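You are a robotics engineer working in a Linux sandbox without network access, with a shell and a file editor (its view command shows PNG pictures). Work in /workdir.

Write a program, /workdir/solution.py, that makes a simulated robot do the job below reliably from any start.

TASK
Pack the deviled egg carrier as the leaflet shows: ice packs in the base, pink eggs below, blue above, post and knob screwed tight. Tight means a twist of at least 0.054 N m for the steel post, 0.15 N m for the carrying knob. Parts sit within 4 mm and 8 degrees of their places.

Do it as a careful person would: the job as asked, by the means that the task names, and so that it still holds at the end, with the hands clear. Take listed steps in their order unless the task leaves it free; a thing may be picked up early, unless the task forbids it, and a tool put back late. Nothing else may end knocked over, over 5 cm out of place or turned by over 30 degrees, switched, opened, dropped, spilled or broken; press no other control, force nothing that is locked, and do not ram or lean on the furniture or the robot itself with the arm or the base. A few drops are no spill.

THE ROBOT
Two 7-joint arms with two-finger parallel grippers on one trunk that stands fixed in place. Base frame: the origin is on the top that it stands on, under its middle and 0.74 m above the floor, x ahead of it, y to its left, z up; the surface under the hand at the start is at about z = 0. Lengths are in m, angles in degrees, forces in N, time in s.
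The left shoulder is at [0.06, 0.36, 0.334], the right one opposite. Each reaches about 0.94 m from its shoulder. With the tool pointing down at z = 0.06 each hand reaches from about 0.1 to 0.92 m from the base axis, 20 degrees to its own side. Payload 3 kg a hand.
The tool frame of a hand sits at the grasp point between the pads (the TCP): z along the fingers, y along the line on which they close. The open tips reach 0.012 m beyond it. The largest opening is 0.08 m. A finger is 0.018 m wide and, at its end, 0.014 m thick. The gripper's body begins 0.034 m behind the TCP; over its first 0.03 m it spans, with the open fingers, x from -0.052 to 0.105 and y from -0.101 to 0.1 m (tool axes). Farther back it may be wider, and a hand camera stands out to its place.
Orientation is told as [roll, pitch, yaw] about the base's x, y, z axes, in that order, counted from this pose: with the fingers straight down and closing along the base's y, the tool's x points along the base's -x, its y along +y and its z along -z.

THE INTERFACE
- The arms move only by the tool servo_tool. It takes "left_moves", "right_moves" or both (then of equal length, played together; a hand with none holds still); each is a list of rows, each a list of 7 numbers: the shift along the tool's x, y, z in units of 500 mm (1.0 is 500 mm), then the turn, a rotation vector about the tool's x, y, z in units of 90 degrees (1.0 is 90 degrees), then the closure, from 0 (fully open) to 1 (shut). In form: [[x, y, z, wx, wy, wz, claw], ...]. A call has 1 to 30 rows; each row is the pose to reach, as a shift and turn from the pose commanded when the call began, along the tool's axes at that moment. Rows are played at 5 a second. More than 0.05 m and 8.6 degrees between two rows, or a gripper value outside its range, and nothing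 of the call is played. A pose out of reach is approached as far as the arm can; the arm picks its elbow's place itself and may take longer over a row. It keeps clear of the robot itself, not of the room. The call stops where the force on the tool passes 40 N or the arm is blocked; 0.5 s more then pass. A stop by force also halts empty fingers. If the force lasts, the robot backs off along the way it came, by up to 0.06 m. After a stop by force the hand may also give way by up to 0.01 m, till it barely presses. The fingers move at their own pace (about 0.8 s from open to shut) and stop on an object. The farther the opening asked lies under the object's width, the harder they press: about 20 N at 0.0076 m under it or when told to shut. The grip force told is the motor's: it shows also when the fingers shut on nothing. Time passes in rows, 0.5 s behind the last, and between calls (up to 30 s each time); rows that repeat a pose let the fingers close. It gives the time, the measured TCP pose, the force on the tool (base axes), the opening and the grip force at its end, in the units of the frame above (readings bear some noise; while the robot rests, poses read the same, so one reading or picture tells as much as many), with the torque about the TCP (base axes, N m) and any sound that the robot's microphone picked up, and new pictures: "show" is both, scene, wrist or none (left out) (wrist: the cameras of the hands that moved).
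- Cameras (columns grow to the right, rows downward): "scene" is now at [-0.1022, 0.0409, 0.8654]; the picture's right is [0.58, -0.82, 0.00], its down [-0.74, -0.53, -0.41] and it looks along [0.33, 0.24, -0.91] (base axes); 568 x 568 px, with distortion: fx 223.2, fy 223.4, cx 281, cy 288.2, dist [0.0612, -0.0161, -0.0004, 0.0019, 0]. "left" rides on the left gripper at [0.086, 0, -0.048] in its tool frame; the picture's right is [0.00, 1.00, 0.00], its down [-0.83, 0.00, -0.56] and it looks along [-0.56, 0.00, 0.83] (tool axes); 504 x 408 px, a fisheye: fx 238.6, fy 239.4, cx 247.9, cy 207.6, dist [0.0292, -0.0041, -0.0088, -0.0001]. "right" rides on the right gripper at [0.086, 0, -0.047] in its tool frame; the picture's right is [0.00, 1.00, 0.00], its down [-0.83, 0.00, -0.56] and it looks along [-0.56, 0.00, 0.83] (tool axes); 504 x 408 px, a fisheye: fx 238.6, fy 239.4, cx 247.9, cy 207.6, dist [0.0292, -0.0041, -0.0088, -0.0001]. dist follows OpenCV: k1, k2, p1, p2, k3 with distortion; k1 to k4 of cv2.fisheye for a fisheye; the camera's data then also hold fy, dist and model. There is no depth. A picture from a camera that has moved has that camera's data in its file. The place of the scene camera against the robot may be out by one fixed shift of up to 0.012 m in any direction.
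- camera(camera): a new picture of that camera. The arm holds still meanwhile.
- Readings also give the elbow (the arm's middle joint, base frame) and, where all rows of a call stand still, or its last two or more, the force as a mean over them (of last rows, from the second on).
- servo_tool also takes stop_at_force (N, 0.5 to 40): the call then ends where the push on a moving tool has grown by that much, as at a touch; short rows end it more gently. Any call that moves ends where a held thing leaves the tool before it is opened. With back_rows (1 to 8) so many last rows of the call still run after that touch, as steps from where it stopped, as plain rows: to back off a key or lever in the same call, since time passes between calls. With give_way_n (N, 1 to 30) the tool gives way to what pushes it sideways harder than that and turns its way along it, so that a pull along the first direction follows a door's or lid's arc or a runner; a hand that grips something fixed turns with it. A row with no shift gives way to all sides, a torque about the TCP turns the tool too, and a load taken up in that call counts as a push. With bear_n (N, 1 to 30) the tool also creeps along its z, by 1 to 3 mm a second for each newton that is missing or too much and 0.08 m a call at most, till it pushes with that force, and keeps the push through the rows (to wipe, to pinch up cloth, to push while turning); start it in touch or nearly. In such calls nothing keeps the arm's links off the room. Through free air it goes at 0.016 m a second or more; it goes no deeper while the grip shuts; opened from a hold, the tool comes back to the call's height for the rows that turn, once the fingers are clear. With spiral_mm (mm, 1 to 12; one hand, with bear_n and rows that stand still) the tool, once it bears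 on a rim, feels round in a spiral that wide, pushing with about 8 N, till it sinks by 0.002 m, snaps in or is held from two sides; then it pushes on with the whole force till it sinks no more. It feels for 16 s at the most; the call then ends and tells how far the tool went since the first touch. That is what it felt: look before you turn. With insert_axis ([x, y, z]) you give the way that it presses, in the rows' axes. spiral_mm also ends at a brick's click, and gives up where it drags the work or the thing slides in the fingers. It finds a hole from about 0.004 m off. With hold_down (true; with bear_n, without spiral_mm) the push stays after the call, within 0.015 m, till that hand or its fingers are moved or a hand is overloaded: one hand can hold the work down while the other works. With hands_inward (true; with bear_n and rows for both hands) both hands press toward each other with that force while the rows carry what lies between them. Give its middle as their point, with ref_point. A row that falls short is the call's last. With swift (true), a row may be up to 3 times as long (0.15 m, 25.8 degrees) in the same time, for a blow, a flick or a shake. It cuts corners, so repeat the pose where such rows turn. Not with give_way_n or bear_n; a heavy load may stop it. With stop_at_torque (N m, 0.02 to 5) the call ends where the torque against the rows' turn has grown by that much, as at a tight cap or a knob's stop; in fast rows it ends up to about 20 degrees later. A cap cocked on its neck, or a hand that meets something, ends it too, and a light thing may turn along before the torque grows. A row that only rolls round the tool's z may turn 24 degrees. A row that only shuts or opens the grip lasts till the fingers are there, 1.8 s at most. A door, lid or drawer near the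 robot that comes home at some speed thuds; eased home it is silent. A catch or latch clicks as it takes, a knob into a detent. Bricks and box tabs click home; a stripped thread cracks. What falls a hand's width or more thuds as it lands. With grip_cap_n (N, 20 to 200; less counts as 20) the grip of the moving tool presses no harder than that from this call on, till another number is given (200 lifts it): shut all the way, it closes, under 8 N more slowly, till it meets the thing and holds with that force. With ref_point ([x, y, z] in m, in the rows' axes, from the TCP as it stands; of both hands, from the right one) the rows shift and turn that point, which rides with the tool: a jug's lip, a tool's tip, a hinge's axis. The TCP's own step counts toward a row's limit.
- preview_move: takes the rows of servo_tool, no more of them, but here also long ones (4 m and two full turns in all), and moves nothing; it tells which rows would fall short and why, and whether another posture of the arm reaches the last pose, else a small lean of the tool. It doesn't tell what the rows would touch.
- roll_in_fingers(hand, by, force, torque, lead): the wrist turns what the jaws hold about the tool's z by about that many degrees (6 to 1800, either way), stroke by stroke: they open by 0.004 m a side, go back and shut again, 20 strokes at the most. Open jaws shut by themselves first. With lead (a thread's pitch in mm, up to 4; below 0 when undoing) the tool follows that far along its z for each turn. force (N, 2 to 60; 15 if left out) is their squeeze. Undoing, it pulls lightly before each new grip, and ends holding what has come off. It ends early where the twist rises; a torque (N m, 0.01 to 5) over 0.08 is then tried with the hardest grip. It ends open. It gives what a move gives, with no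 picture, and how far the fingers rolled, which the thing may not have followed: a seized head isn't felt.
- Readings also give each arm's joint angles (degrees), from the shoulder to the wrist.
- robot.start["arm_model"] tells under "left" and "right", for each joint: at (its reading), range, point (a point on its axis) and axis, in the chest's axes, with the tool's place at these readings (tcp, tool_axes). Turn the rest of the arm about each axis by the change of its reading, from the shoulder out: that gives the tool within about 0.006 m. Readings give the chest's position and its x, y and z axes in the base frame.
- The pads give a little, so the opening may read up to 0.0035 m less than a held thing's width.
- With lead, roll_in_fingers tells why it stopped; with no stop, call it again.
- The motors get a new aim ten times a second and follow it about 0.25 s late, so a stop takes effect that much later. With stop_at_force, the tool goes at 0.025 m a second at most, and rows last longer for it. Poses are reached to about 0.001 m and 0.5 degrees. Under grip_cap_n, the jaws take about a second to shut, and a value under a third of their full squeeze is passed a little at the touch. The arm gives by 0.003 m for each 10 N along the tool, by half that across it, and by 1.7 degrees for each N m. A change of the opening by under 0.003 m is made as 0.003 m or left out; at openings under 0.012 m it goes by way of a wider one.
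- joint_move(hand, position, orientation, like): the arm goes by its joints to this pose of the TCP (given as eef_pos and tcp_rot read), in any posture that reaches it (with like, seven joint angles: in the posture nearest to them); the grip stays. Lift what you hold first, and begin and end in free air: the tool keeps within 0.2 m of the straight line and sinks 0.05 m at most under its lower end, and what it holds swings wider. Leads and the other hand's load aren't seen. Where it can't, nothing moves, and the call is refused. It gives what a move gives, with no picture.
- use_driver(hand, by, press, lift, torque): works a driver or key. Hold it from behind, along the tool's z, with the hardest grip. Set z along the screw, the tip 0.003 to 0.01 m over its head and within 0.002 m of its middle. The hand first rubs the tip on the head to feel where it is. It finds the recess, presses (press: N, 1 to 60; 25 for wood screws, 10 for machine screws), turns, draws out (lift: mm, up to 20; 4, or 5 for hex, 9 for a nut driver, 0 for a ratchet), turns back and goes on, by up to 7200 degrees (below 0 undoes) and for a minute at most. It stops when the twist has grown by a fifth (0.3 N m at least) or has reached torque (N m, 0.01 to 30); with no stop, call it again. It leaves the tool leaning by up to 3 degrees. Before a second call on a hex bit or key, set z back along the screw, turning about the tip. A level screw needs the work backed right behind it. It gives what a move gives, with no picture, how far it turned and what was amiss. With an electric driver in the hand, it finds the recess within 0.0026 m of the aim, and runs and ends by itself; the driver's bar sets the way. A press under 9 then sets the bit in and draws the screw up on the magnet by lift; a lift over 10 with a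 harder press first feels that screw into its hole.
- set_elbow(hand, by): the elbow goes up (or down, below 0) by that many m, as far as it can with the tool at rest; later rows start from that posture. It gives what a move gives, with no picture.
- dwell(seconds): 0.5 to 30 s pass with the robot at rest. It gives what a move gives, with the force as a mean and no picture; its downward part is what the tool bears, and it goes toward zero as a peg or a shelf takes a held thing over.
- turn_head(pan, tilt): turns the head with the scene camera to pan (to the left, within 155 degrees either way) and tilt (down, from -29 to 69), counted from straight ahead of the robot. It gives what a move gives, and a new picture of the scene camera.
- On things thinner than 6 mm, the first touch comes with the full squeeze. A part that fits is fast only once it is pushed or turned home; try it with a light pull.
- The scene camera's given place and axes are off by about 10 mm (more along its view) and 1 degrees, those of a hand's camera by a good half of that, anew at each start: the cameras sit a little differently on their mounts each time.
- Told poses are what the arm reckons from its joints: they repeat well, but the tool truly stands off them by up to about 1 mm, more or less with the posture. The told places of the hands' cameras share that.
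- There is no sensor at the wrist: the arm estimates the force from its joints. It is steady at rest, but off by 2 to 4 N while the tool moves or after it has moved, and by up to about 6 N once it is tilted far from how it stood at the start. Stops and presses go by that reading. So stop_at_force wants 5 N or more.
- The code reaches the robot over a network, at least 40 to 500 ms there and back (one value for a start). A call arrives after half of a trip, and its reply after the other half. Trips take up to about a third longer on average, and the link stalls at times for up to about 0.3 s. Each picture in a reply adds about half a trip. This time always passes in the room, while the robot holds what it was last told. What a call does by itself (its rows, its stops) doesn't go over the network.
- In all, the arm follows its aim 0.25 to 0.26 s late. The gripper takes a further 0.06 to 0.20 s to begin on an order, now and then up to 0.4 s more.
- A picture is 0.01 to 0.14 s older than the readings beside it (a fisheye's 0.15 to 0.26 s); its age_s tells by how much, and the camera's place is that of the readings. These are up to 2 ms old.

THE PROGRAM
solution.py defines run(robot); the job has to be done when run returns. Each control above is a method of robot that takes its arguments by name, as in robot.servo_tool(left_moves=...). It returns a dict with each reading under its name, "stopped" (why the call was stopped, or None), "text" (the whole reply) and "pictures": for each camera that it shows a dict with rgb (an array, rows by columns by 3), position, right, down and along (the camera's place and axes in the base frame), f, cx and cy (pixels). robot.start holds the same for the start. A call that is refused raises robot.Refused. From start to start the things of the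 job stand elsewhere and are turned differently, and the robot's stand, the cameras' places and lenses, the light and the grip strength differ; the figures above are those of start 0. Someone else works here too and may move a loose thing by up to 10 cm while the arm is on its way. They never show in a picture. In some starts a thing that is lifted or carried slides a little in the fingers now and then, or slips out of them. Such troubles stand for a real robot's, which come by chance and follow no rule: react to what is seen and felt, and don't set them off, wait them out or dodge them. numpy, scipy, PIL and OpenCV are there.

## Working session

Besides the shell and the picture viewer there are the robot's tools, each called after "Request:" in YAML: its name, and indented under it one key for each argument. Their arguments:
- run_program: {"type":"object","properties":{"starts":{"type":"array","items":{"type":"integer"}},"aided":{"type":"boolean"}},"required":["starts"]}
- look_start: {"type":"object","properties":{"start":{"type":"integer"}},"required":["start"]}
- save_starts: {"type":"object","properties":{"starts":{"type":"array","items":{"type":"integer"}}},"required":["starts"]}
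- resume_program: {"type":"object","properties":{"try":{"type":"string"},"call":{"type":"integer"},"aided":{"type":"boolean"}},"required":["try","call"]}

Start 0 reads:
time: 0.0
left_eef_pos: [0.3773, 0.441, 0.3182]
left_tcp_rot: [0.0, 0.0, -0.1]
left_ft_force: [0.0, 0.0, 0.0]
left_moment: [0.0, 0.0, 0.0]
left_gripper_width: 0.08
left_grip_force: 0.0
left_joint angles: [-15.2, -39.9, 0.8, 157.4, 0.6, 62.5, -14.9]
left_elbow: [-0.074, 0.3228, 0.6291]
right_eef_pos: [0.5627, 0.0826, 0.2511]
right_tcp_rot: [0.0, -0.1, 0.0]
right_ft_force: [0.0, 0.0, 0.0]
right_moment: [0.0, 0.0, 0.0]
right_gripper_width: 0.08
right_grip_force: 0.0
right_joint angles: [1.3, 35.2, 49.2, 94.3, -29.1, 64.0, 58.4]
right_elbow: [0.2849, -0.2929, 0.561]
chest position: [-0.0002, -0.0, 0.334]
chest axes: [[1.0, -0.0002, 0.0], [0.0002, 1.0, 0.0], [0.0, 0.0, 1.0]]
head pan, tilt: [35.3, 65.8]
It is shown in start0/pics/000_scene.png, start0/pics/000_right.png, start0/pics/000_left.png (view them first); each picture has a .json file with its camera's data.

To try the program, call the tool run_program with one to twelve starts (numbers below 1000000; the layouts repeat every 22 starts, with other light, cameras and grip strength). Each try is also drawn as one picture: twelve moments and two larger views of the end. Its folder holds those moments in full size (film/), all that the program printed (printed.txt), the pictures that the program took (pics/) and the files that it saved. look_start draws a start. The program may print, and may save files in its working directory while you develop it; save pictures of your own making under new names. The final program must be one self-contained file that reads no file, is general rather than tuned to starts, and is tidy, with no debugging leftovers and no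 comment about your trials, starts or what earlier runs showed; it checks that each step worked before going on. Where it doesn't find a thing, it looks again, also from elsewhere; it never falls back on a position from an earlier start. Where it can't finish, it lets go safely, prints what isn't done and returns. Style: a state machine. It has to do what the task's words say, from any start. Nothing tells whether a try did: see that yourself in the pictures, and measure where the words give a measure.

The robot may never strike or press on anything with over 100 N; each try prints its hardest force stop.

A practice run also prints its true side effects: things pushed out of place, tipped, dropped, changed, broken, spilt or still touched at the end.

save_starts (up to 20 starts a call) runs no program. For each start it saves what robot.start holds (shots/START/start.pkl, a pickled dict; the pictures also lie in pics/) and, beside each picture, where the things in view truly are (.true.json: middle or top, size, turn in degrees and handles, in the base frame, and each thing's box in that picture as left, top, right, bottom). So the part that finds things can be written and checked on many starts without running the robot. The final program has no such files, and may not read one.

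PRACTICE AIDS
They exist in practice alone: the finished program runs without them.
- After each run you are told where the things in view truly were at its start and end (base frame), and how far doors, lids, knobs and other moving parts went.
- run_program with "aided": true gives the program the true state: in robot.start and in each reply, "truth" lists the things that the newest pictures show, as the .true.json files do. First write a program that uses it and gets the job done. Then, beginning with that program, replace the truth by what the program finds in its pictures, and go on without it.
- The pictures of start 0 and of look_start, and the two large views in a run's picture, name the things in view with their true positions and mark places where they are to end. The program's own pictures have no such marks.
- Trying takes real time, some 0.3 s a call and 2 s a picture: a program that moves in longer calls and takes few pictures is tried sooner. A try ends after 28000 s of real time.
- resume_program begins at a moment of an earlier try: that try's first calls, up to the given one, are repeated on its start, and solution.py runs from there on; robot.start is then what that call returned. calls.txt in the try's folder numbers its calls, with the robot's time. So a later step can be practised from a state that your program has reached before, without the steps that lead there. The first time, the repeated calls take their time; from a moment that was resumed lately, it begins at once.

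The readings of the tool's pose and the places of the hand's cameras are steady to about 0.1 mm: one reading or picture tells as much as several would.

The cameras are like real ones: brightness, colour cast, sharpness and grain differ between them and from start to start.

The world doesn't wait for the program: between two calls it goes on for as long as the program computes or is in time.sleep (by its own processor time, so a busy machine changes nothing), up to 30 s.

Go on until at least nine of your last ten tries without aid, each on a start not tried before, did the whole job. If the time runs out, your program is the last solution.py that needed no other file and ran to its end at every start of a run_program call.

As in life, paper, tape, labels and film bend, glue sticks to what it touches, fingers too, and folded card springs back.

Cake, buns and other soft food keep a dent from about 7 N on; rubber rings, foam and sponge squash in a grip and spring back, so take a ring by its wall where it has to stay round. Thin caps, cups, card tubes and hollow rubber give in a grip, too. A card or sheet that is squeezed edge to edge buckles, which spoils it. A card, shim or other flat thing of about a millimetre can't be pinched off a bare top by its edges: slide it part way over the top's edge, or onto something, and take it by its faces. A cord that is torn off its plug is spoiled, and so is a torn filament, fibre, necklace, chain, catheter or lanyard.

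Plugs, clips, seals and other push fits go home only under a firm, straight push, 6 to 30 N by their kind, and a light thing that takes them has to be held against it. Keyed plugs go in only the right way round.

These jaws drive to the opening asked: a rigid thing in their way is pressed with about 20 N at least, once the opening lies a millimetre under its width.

```bash
cd /workdir; ls -laR . | head -50; nproc; free -g; python3 -c "import cv2, numpy, scipy; print(cv2.__version__, numpy.__version__, scipy.__version__)"; pip list 2>/dev/null | head -80
```

```text
.:
total 16
drwxr-xr-x  4 agent agent 4096 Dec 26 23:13 .
drwxr-xr-x 22 root  root  4096 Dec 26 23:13 ..
drwxr-xr-x  2 agent agent 4096 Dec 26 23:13 pics
drwxr-xr-x  3 agent agent 4096 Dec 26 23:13 start0

./pics:
total 8
drwxr-xr-x 2 agent agent 4096 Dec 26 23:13 .
drwxr-xr-x 4 agent agent 4096 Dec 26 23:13 ..

./start0:
total 12
drwxr-xr-x 3 agent agent 4096 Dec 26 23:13 .
drwxr-xr-x 4 agent agent 4096 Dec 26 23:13 ..
drwxr-xr-x 2 agent agent 4096 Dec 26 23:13 pics

./start0/pics:
total 1056
drwxr-xr-x 2 agent agent   4096 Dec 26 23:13 .
drwxr-xr-x 3 agent agent   4096 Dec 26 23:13 ..
-rw-r--r-- 1 agent agent    271 Jan  1  1970 000_left.json
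-rw-r--r-- 1 agent agent 300372 Jan  1  1970 000_left.png
-rw-r--r-- 1 agent agent    267 Jan  1  1970 000_right.json
-rw-r--r-- 1 agent agent 270530 Jan  1  1970 000_right.png
-rw-r--r-- 1 agent agent    276 Jan  1  1970 000_scene.json
-rw-r--r-- 1 agent agent 479379 Jan  1  1970 000_scene.png
2
               total        used        free      shared  buff/cache   available
Mem:               3           0           3           0           0           3
Swap:              0           0           0
4.12.0 2.3.5 1.16.1
```

View /workdir/start0/pics/000_scene.png

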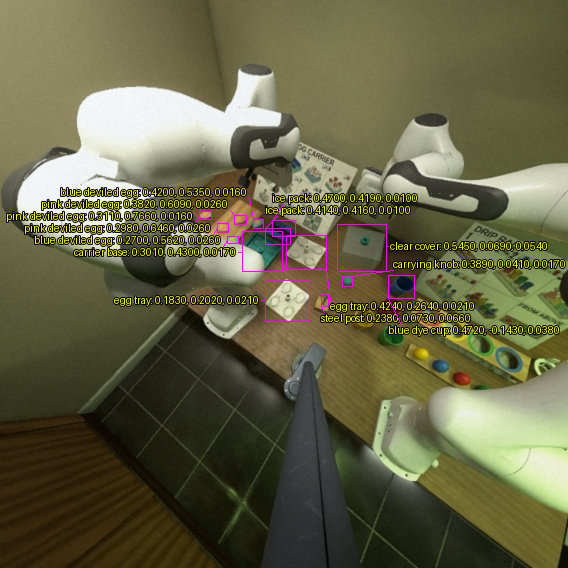

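View /workdir/start0/pics/000_right.png

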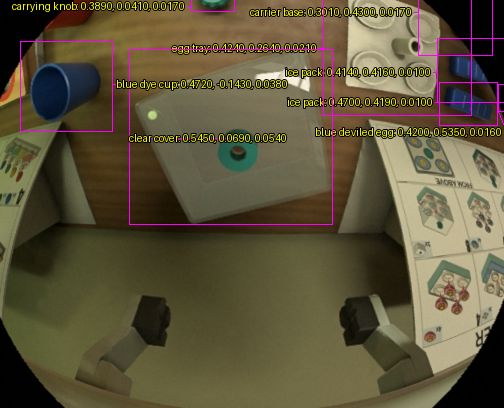

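View /workdir/start0/pics/000_left.png

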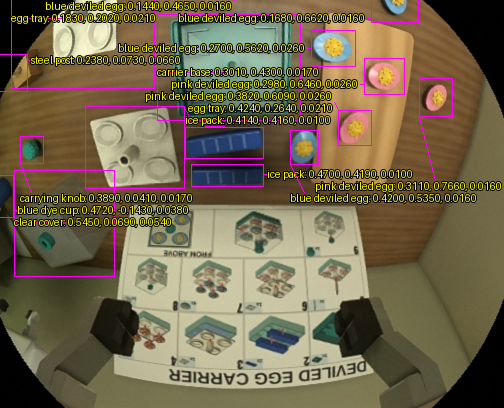

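Request:
save_starts:
  starts: [0,1,2,3,4,5,6,7,8,9,10]

```text
shots/0: start.pkl, pics/000_scene.true.json, pics/000_right.true.json, pics/000_left.true.json
shots/1: start.pkl, pics/000_scene.true.json, pics/000_right.true.json, pics/000_left.true.json
shots/2: start.pkl, pics/000_scene.true.json, pics/000_right.true.json, pics/000_left.true.json
shots/3: start.pkl, pics/000_scene.true.json, pics/000_right.true.json, pics/000_left.true.json
shots/4: start.pkl, pics/000_scene.true.json, pics/000_right.true.json, pics/000_left.true.json
shots/5: start.pkl, pics/000_scene.true.json, pics/000_right.true.json, pics/000_left.true.json
shots/6: start.pkl, pics/000_scene.true.json, pics/000_right.true.json, pics/000_left.true.json
shots/7: start.pkl, pics/000_scene.true.json, pics/000_right.true.json, pics/000_left.true.json
shots/8: start.pkl, pics/000_scene.true.json, pics/000_right.true.json, pics/000_left.true.json
shots/9: start.pkl, pics/000_scene.true.json, pics/000_right.true.json, pics/000_left.true.json
shots/10: start.pkl, pics/000_scene.true.json, pics/000_right.true.json, pics/000_left.true.json
```

```bash
cd /workdir; cat start0/pics/*.json; ls -R shots | head -30; cat shots/0/pics/*scene*.true.json
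```

```text
{"position": [0.2914, 0.4413, 0.366], "right": [0.0011, 1.0, 0.0014], "down": [0.8273, -0.0017, 0.5617], "along": [0.5617, 0.0005, -0.8273], "f": 238.6, "cx": 247.9, "cy": 207.6, "fy": 239.4, "dist": [0.0292, -0.0041, -0.0088, -0.0001], "model": "fisheye", "age_s": 0.23}{"position": [0.4768, 0.0825, 0.2987], "right": [0.0, 1.0, 0.0024], "down": [0.8265, -0.0013, 0.563], "along": [0.563, 0.002, -0.8265], "f": 238.6, "cx": 247.9, "cy": 207.6, "fy": 239.4, "dist": [0.0292, -0.0041, -0.0088, -0.0001], "model": "fisheye", "age_s": 0.238}{"position": [-0.1022, 0.0409, 0.8654], "right": [0.578, -0.8161, 0.0], "down": [-0.7442, -0.5271, -0.4103], "along": [0.3348, 0.2371, -0.912], "f": 223.2, "cx": 281.0, "cy": 288.2, "fy": 223.4, "dist": [0.0612, -0.0161, -0.0004, 0.0019, 0], "model": "radial", "age_s": 0.111}shots:
0
1
10
2
3
4
5
6
7
8
9

shots/0:
pics
start.pkl

shots/0/pics:
000_left.json
000_left.png
000_left.true.json
000_right.json
000_right.png
000_right.true.json
000_scene.json
000_scene.png
000_scene.true.json

shots/1:
pics
{"time_s": 0.0, "things": [{"name": "carrier base", "centre": [0.301, 0.43, 0.017], "size": [0.15, 0.134, 0.034], "yaw": -89.0, "tilt": 0, "foot_top_z": [0.0, 0.034], "box": [242, 231, 282, 271]}, {"name": "ice pack", "centre": [0.414, 0.416, 0.01], "size": [0.114, 0.03, 0.02], "yaw": -83.0, "tilt": 0, "foot_top_z": [0.0, 0.02], "box": [265, 228, 290, 244]}, {"name": "ice pack", "centre": [0.47, 0.419, 0.01], "size": [0.114, 0.03, 0.02], "yaw": -90.0, "tilt": 0, "foot_top_z": [0.0, 0.02], "box": [272, 220, 295, 236]}, {"name": "egg tray", "centre": [0.183, 0.202, 0.021], "size": [0.142, 0.126, 0.042], "yaw": -4.0, "tilt": 0, "foot_top_z": [0.0, 0.042], "box": [265, 280, 309, 321]}, {"name": "pink deviled egg", "centre": [0.382, 0.609,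 0.026], "size": [0.054, 0.041, 0.031], "yaw": 149.0, "tilt": 0, "foot_top_z": [0.01, 0.041], "box": [234, 215, 246, 224]}, {"name": "pink deviled egg", "centre": [0.311, 0.766, 0.016], "size": [0.054, 0.041, 0.031], "yaw": -42.0, "tilt": 0, "foot_top_z": [0.0, 0.031], "box": [199, 211, 211, 219]}, {"name": "pink deviled egg", "centre": [0.298, 0.646, 0.026], "size": [0.054, 0.041, 0.031], "yaw": 96.0, "tilt": 0, "foot_top_z": [0.01, 0.041], "box": [217, 223, 228, 232]}, {"name": "egg tray", "centre": [0.424, 0.264, 0.021], "size": [0.142, 0.126, 0.042], "yaw": -88.0, "tilt": 0, "foot_top_z": [0.0, 0.042], "box": [286, 235, 326, 269]}, {"name": "blue deviled egg", "centre": [0.27, 0.562, 0.026], "size": [0.054, 0.041, 0.031], "yaw": 85.0, "tilt": 0, "foot_top_z": [0.01, 0.041], "box": [227, 236, 238, 243]}, {"name": "blue deviled egg", "centre": [0.144, 0.465, 0.016], "size": [0.054, 0.041, 0.031], "yaw": -64.0, "tilt": 0, "foot_top_z": [0.0, 0.031]}, {"name": "blue deviled egg", "centre": [0.168, 0.662, 0.016], "size": [0.054, 0.041, 0.031], "yaw": -176.0, "tilt": 0, "foot_top_z": [0.0, 0.031]}, {"name": "blue deviled egg", "centre": [0.42, 0.535, 0.016], "size": [0.054, 0.041, 0.031], "yaw": 173.0, "tilt": 0, "foot_top_z": [0.0, 0.031], "box": [253, 219, 263, 228]}, {"name": "clear cover", "centre": [0.545, 0.069, 0.054], "size": [0.158, 0.142, 0.107], "yaw": 107.0, "tilt": 0, "foot_top_z": [0.0, 0.107], "box": [337, 224, 386, 271]}, {"name": "steel post", "centre": [0.238, 0.073, 0.066], "size": [0.012, 0.012, 0.123], "yaw": -78.0, "tilt": 0, "foot_top_z": [0.004, 0.127], "box": [321, 294, 328, 306]}, {"name": "carrying knob", "centre": [0.389, 0.041, 0.017], "size": [0.038, 0.038, 0.033], "yaw": 161.0, "tilt": 0, "foot_top_z": [0.0, 0.033], "box": [342, 276, 352, 286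]}, {"name": "blue dye cup", "centre": [0.472, -0.143, 0.038], "size": [0.068, 0.068, 0.075], "yaw": -90.0, "tilt": 0, "foot_top_z": [0.0, 0.075], "box": [388, 275, 414, 298]}]}
```

Request:
save_starts:
  starts: [11,12,13,14,15,16,17,18,19,20,21]

```text
shots/11: start.pkl, pics/000_scene.true.json, pics/000_right.true.json, pics/000_left.true.json
shots/12: start.pkl, pics/000_scene.true.json, pics/000_right.true.json, pics/000_left.true.json
shots/13: start.pkl, pics/000_scene.true.json, pics/000_right.true.json, pics/000_left.true.json
shots/14: start.pkl, pics/000_scene.true.json, pics/000_right.true.json, pics/000_left.true.json
shots/15: start.pkl, pics/000_scene.true.json, pics/000_right.true.json, pics/000_left.true.json
shots/16: start.pkl, pics/000_scene.true.json, pics/000_right.true.json, pics/000_left.true.json
shots/17: start.pkl, pics/000_scene.true.json, pics/000_right.true.json, pics/000_left.true.json
shots/18: start.pkl, pics/000_scene.true.json, pics/000_right.true.json, pics/000_left.true.json
shots/19: start.pkl, pics/000_scene.true.json, pics/000_right.true.json, pics/000_left.true.json
shots/20: start.pkl, pics/000_scene.true.json, pics/000_right.true.json, pics/000_left.true.json
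shots/21: start.pkl, pics/000_scene.true.json, pics/000_right.true.json, pics/000_left.true.json
```

```bash
cd /workdir; cat > show_truth.py <<'E'
import json,sys,pickle
for s in sys.argv[1:]:
    print('== start',s)
    seen={}
    for c in ('scene','left','right'):
        d=json.load(open(f'shots/{s}/pics/000_{c}.true.json'))
        for t in d['things']:
            seen[(t['name'],tuple(t['centre']))]=t
    for k,t in sorted(seen.items()):
        print('  ',t['name'],t['centre'],t['size'],t['yaw'],t['tilt'],t['foot_top_z'],{a:b for a,b in t.items() if a not in('name','centre','size','yaw','tilt','foot_top_z','box')} or '')
    st=pickle.load(open(f'shots/{s}/start.pkl','rb'))
    print('  ',st['left_eef_pos'],st['left_tcp_rot'],st['right_eef_pos'],st['right_tcp_rot'],st['pictures']['scene']['position'])
E
python3 show_truth.py 0 1 2 3; python3 -c "
import pickle
st=pickle.load(open('shots/0/start.pkl','rb'))
for k,v in st.items():
    if k!='pictures': print(k,':',v)
for k,v in st['pictures']['left'].items():
    if k!='rgb': print(k,v)
"
```

```text
== start 0
   blue deviled egg [0.144, 0.465, 0.016] [0.054, 0.041, 0.031] -64.0 0 [0.0, 0.031] 
   blue deviled egg [0.168, 0.662, 0.016] [0.054, 0.041, 0.031] -176.0 0 [0.0, 0.031] 
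   blue deviled egg [0.27, 0.562, 0.026] [0.054, 0.041, 0.031] 85.0 0 [0.01, 0.041] 
   blue deviled egg [0.42, 0.535, 0.016] [0.054, 0.041, 0.031] 173.0 0 [0.0, 0.031] 
   blue dye cup [0.472, -0.143, 0.038] [0.068, 0.068, 0.075] -90.0 0 [0.0, 0.075] 
   carrier base [0.301, 0.43, 0.017] [0.15, 0.134, 0.034] -89.0 0 [0.0, 0.034] 
   carrying knob [0.389, 0.041, 0.017] [0.038, 0.038, 0.033] 161.0 0 [0.0, 0.033] 
   clear cover [0.545, 0.069, 0.054] [0.158, 0.142, 0.107] 107.0 0 [0.0, 0.107] 
   egg tray [0.183, 0.202, 0.021] [0.142, 0.126, 0.042] -4.0 0 [0.0, 0.042] 
   egg tray [0.424, 0.264, 0.021] [0.142, 0.126, 0.042] -88.0 0 [0.0, 0.042] 
   ice pack [0.414, 0.416, 0.01] [0.114, 0.03, 0.02] -83.0 0 [0.0, 0.02] 
   ice pack [0.47, 0.419, 0.01] [0.114, 0.03, 0.02] -90.0 0 [0.0, 0.02] 
   pink deviled egg [0.298, 0.646, 0.026] [0.054, 0.041, 0.031] 96.0 0 [0.01, 0.041] 
   pink deviled egg [0.311, 0.766, 0.016] [0.054, 0.041, 0.031] -42.0 0 [0.0, 0.031] 
   pink deviled egg [0.382, 0.609, 0.026] [0.054, 0.041, 0.031] 149.0 0 [0.01, 0.041] 
   steel post [0.238, 0.073, 0.066] [0.012, 0.012, 0.123] -78.0 0 [0.004, 0.127] 
   [0.3773, 0.441, 0.3182] [0.0, 0.0, -0.1] [0.5627, 0.0826, 0.2511] [0.0, -0.1, 0.0] [-0.1022  0.0409  0.8654]
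== start 1
   blue deviled egg [0.19, 0.296, 0.026] [0.054, 0.041, 0.031] -111.0 0 [0.01, 0.041] 
   blue deviled egg [0.25, 0.463, 0.016] [0.054, 0.041, 0.031] 44.0 0 [0.0, 0.031] 
   blue deviled egg [0.342, 0.382, 0.026] [0.054, 0.041, 0.031] 75.0 0 [0.01, 0.041] 
   blue deviled egg [0.375, 0.293, 0.026] [0.054, 0.041, 0.031] 161.0 0 [0.01, 0.041] 
   carrier base [0.226, 0.15, 0.017] [0.15, 0.134, 0.034] -86.0 0 [0.0, 0.034] 
   carrying knob [0.146, -0.173, 0.017] [0.038, 0.038, 0.033] -141.0 0 [0.0, 0.033] 
   clear cover [0.485, -0.242, 0.054] [0.158, 0.142, 0.107] -94.0 0 [0.0, 0.107] 
   egg tray [0.221, -0.045, 0.021] [0.142, 0.126, 0.042] -103.0 0 [0.0, 0.042] 
   egg tray [0.393, -0.068, 0.021] [0.142, 0.126, 0.042] -91.0 0 [0.0, 0.042] 
   ice pack [0.349, 0.133, 0.01] [0.114, 0.03, 0.02] -97.0 0 [0.0, 0.02] 
   ice pack [0.428, 0.093, 0.01] [0.114, 0.03, 0.02] -92.0 0 [0.0, 0.02] 
   pink deviled egg [0.077, 0.196, 0.016] [0.054, 0.041, 0.031] 150.0 0 [0.0, 0.031] 
   pink deviled egg [0.25, 0.38, 0.026] [0.054, 0.041, 0.031] 112.0 0 [0.01, 0.041] 
   pink deviled egg [0.269, 0.293, 0.026] [0.054, 0.041, 0.031] -99.0 0 [0.01, 0.041] 
   pink deviled egg [0.519, 0.423, 0.016] [0.054, 0.041, 0.031] 124.0 0 [0.0, 0.031] 
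   steel post [0.209, -0.282, 0.066] [0.012, 0.012, 0.123] -86.0 0 [0.004, 0.127] 
   [0.3116, 0.4657, 0.325] [0.1, 0.0, 0.2] [0.5235, 0.0728, 0.3255] [0.0, 0.0, -0.2] [-0.0881  0.0138  0.8673]
== start 2
   blue deviled egg [0.087, 0.586, 0.016] [0.054, 0.041, 0.031] -25.0 0 [0.0, 0.031] 
   blue deviled egg [0.244, 0.655, 0.026] [0.054, 0.041, 0.031] -43.0 0 [0.01, 0.041] 
   blue deviled egg [0.294, 0.787, 0.016] [0.054, 0.041, 0.031] -104.0 0 [0.0, 0.031] 
   blue deviled egg [0.392, 0.572, 0.026] [0.054, 0.041, 0.031] 45.0 0 [0.01, 0.041] 
   carrier base [0.301, 0.44, 0.017] [0.15, 0.134, 0.034] -91.0 0 [0.0, 0.034] 
   carrying knob [0.118, 0.176, 0.017] [0.038, 0.038, 0.033] 164.0 0 [0.0, 0.033] 
   clear cover [0.467, 0.051, 0.054] [0.158, 0.142, 0.107] 119.0 0 [0.0, 0.107] 
   egg tray [0.262, 0.26, 0.021] [0.142, 0.126, 0.042] -77.0 0 [0.0, 0.042] 
   egg tray [0.421, 0.267, 0.021] [0.142, 0.126, 0.042] -90.0 0 [0.0, 0.042] 
   ice pack [0.419, 0.423, 0.01] [0.114, 0.03, 0.02] -95.0 0 [0.0, 0.02] 
   ice pack [0.472, 0.421, 0.01] [0.114, 0.03, 0.02] -91.0 0 [0.0, 0.02] 
   pink deviled egg [0.162, 0.439, 0.016] [0.054, 0.041, 0.031] 90.0 0 [0.0, 0.031] 
   pink deviled egg [0.173, 0.528, 0.016] [0.054, 0.041, 0.031] 75.0 0 [0.0, 0.031] 
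   pink deviled egg [0.468, 0.667, 0.026] [0.054, 0.041, 0.031] -164.0 0 [0.01, 0.041] 
   pink deviled egg [0.521, 0.769, 0.016] [0.054, 0.041, 0.031] 178.0 0 [0.0, 0.031] 
   steel post [0.245, 0.06, 0.066] [0.012, 0.012, 0.123] -76.0 0 [0.004, 0.127] 
   [0.3493, 0.5081, 0.2584] [-0.1, -0.1, 0.1] [0.6451, 0.0134, 0.2633] [0.0, 0.0, 0.0] [-0.0981  0.0443  0.8696]
== start 3
   blue deviled egg [0.14, 0.657, 0.016] [0.054, 0.041, 0.031] 12.0 0 [0.0, 0.031] 
   blue deviled egg [0.39, 0.648, 0.026] [0.054, 0.041, 0.031] 86.0 0 [0.01, 0.041] 
   blue deviled egg [0.416, 0.786, 0.016] [0.054, 0.041, 0.031] 85.0 0 [0.0, 0.031] 
   blue deviled egg [0.44, 0.535, 0.018] [0.054, 0.041, 0.031] 180.0 38 [-0.008, 0.044] 
   carrier base [0.297, 0.445, 0.017] [0.15, 0.134, 0.034] -90.0 0 [0.0, 0.034] 
   carrying knob [0.175, 0.141, 0.017] [0.038, 0.038, 0.033] 169.0 0 [0.0, 0.033] 
   clear cover [0.417, 0.056, 0.054] [0.158, 0.142, 0.107] 168.0 0 [0.0, 0.107] 
   egg tray [0.201, 0.255, 0.021] [0.142, 0.126, 0.042] -88.0 0 [0.0, 0.042] 
   egg tray [0.384, 0.275, 0.021] [0.142, 0.126, 0.042] -90.0 0 [0.0, 0.042] 
   ice pack [0.413, 0.447, 0.01] [0.114, 0.03, 0.02] -98.0 0 [0.0, 0.02] 
   ice pack [0.47, 0.442, 0.01] [0.114, 0.03, 0.02] -93.0 0 [0.0, 0.02] 
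   pink deviled egg [0.151, 0.564, 0.016] [0.054, 0.041, 0.031] -144.0 0 [0.0, 0.031] 
   pink deviled egg [0.179, 0.471, 0.016] [0.054, 0.041, 0.031] -16.0 0 [0.0, 0.031] 
   pink deviled egg [0.187, 0.755, 0.016] [0.054, 0.041, 0.031] 133.0 0 [0.0, 0.031] 
   pink deviled egg [0.467, 0.716, 0.018] [0.054, 0.041, 0.031] 7.0 38 [-0.009, 0.046] 
   steel post [0.146, 0.062, 0.066] [0.012, 0.012, 0.123] -127.0 0 [0.004, 0.127] 
   [0.0692, 0.7797, 0.3408] [0.0, 0.0, -0.1] [0.5163, 0.0394, 0.2716] [0.0, 0.0, -0.1] [-0.0952  0.0434  0.8711]
stopped : None
text : time: 0.0
left_eef_pos: [0.3773, 0.441, 0.3182]
left_tcp_rot: [0.0, 0.0, -0.1]
left_ft_force: [0.0, 0.0, 0.0]
left_moment: [0.0, 0.0, 0.0]
left_gripper_width: 0.08
left_grip_force: 0.0
left_joint angles: [-15.2, -39.9, 0.8, 157.4, 0.6, 62.5, -14.9]
left_elbow: [-0.074, 0.3228, 0.6291]
right_eef_pos: [0.5627, 0.0826, 0.2511]
right_tcp_rot: [0.0, -0.1, 0.0]
right_ft_force: [0.0, 0.0, 0.0]
right_moment: [0.0, 0.0, 0.0]
right_gripper_width: 0.08
right_grip_force: 0.0
right_joint angles: [1.3, 35.2, 49.2, 94.3, -29.1, 64.0, 58.4]
right_elbow: [0.2849, -0.2929, 0.561]
chest position: [-0.0002, -0.0, 0.334]
chest axes: [[1.0, -0.0002, 0.0], [0.0002, 1.0, 0.0], [0.0, 0.0, 1.0]]
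head pan, tilt: [35.3, 65.8]
time : 0.0
left_eef_pos : [0.3773, 0.441, 0.3182]
left_tcp_rot : [0.0, 0.0, -0.1]
left_ft_force : [0.0, 0.0, 0.0]
left_moment : [0.0, 0.0, 0.0]
left_gripper_width : 0.08
left_grip_force : 0.0
left_joint angles : [-15.2, -39.9, 0.8, 157.4, 0.6, 62.5, -14.9]
left_elbow : [-0.074, 0.3228, 0.6291]
right_eef_pos : [0.5627, 0.0826, 0.2511]
right_tcp_rot : [0.0, -0.1, 0.0]
right_ft_force : [0.0, 0.0, 0.0]
right_moment : [0.0, 0.0, 0.0]
right_gripper_width : 0.08
right_grip_force : 0.0
right_joint angles : [1.3, 35.2, 49.2, 94.3, -29.1, 64.0, 58.4]
right_elbow : [0.2849, -0.2929, 0.561]
chest position : [-0.0002, -0.0, 0.334]
chest axes : [[1.0, -0.0002, 0.0], [0.0002, 1.0, 0.0], [0.0, 0.0, 1.0]]
head pan, tilt : [35.3, 65.8]
arm_model : {'left': {'at': [-15.16, -39.87, 0.78, 157.38, 0.57, 62.52, -14.89], 'range': [[-164.0, 164.0], [-99.0, 99.0], [-164.0, 164.0], [6.0, 174.0], [-164.0, 164.0], [-33.0, 179.0], [-209.0, 119.0]], 'point': [[0.06, 0.36, 0.0], [0.06, 0.36, 0.0], [-0.1355, 0.307, 0.2426], [-0.0741, 0.3225, 0.2955], [0.2922, 0.4186, 0.1912], [0.2922, 0.4186, 0.1912], [0.3772, 0.4411, 0.0842]], 'axis': [[0.0, 0.0, -1.0], [-0.2616, 0.9652, 0.0], [0.6187, 0.1677, -0.7675], [-0.2515, 0.9678, 0.0087], [-0.8574, -0.2269, 0.462], [-0.2559, 0.9667, -0.0001], [0.0005, 0.0002, 1.0]], 'slides': [False, False, False, False, False, False, False], 'tcp': [0.3771, 0.4411, -0.0158], 'tool_axes': [[-1.0, 0.0011, 0.0005], [0.0011, 1.0, -0.0002], [-0.0005, -0.0002, -1.0]]}, 'right': {'at': [1.29, 35.24, 49.25, 94.33, -29.11, 64.02, 58.42], 'range': [[-164.0, 164.0], [-99.0, 99.0], [-164.0, 164.0], [6.0, 174.0], [-164.0, 164.0], [-33.0, 179.0], [-209.0, 119.0]], 'point': [[0.06, -0.36, 0.0], [0.06, -0.36, 0.0], [0.2423, -0.3559, 0.2581], [0.2848, -0.2924, 0.2271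], [0.5164, 0.0076, 0.124], [0.5164, 0.0076, 0.124], [0.5626, 0.0826, 0.0171]], 'axis': [[0.0, 0.0, 1.0], [-0.0224, 0.9997, 0.0], [0.5768, 0.0129, 0.8168], [-0.6332, 0.6387, 0.4371], [0.4711, 0.7661, -0.4372], [-0.852, 0.5236, -0.0005], [0.0009, 0.0005, -1.0]], 'slides': [False, False, False, False, False, False, False], 'tcp': [0.5627, 0.0827, -0.0829], 'tool_axes': [[-1.0, -0.0001, -0.0009], [-0.0001, 1.0, 0.0005], [0.0009, 0.0005, -1.0]]}}
position [0.2914 0.4413 0.366 ]
right [0.0011 1.     0.0014]
down [ 0.8273 -0.0017  0.5617]
along [ 5.617e-01  5.000e-04 -8.273e-01]
f 238.6
cx 247.9
cy 207.6
fy 239.4
dist [ 0.0292 -0.0041 -0.0088 -0.0001]
model fisheye
age_s 0.23
```

Request:
look_start:
  start: 1

```text
time: 0.0
left_eef_pos: [0.3116, 0.4657, 0.325]
left_tcp_rot: [0.1, 0.0, 0.2]
left_ft_force: [0.0, 0.0, 0.0]
left_moment: [0.0, 0.0, 0.0]
left_gripper_width: 0.08
left_grip_force: 0.1
left_joint angles: [4.9, -58.0, -24.7, 162.8, -21.7, 73.9, -2.3]
left_elbow: [-0.1649, 0.414, 0.5651]
right_eef_pos: [0.5235, 0.0728, 0.3255]
right_tcp_rot: [0.0, 0.0, -0.2]
right_ft_force: [0.0, 0.0, 0.0]
right_moment: [0.0, 0.0, 0.0]
right_gripper_width: 0.08
right_grip_force: 0.0
right_joint angles: [38.3, 15.3, 5.3, 99.3, -1.5, 65.4, 44.2]
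right_elbow: [0.183, -0.2531, 0.6171]
chest position: [0.0, 0.0, 0.3341]
chest axes: [[1.0, -0.0002, 0.0], [0.0002, 1.0, 0.0], [0.0, 0.0, 1.0]]
head pan, tilt: [10.8, 64.3]
pictures: runs/003_start1/pics/000_scene.png, runs/003_start1/pics/000_right.png, runs/003_start1/pics/000_left.png
```

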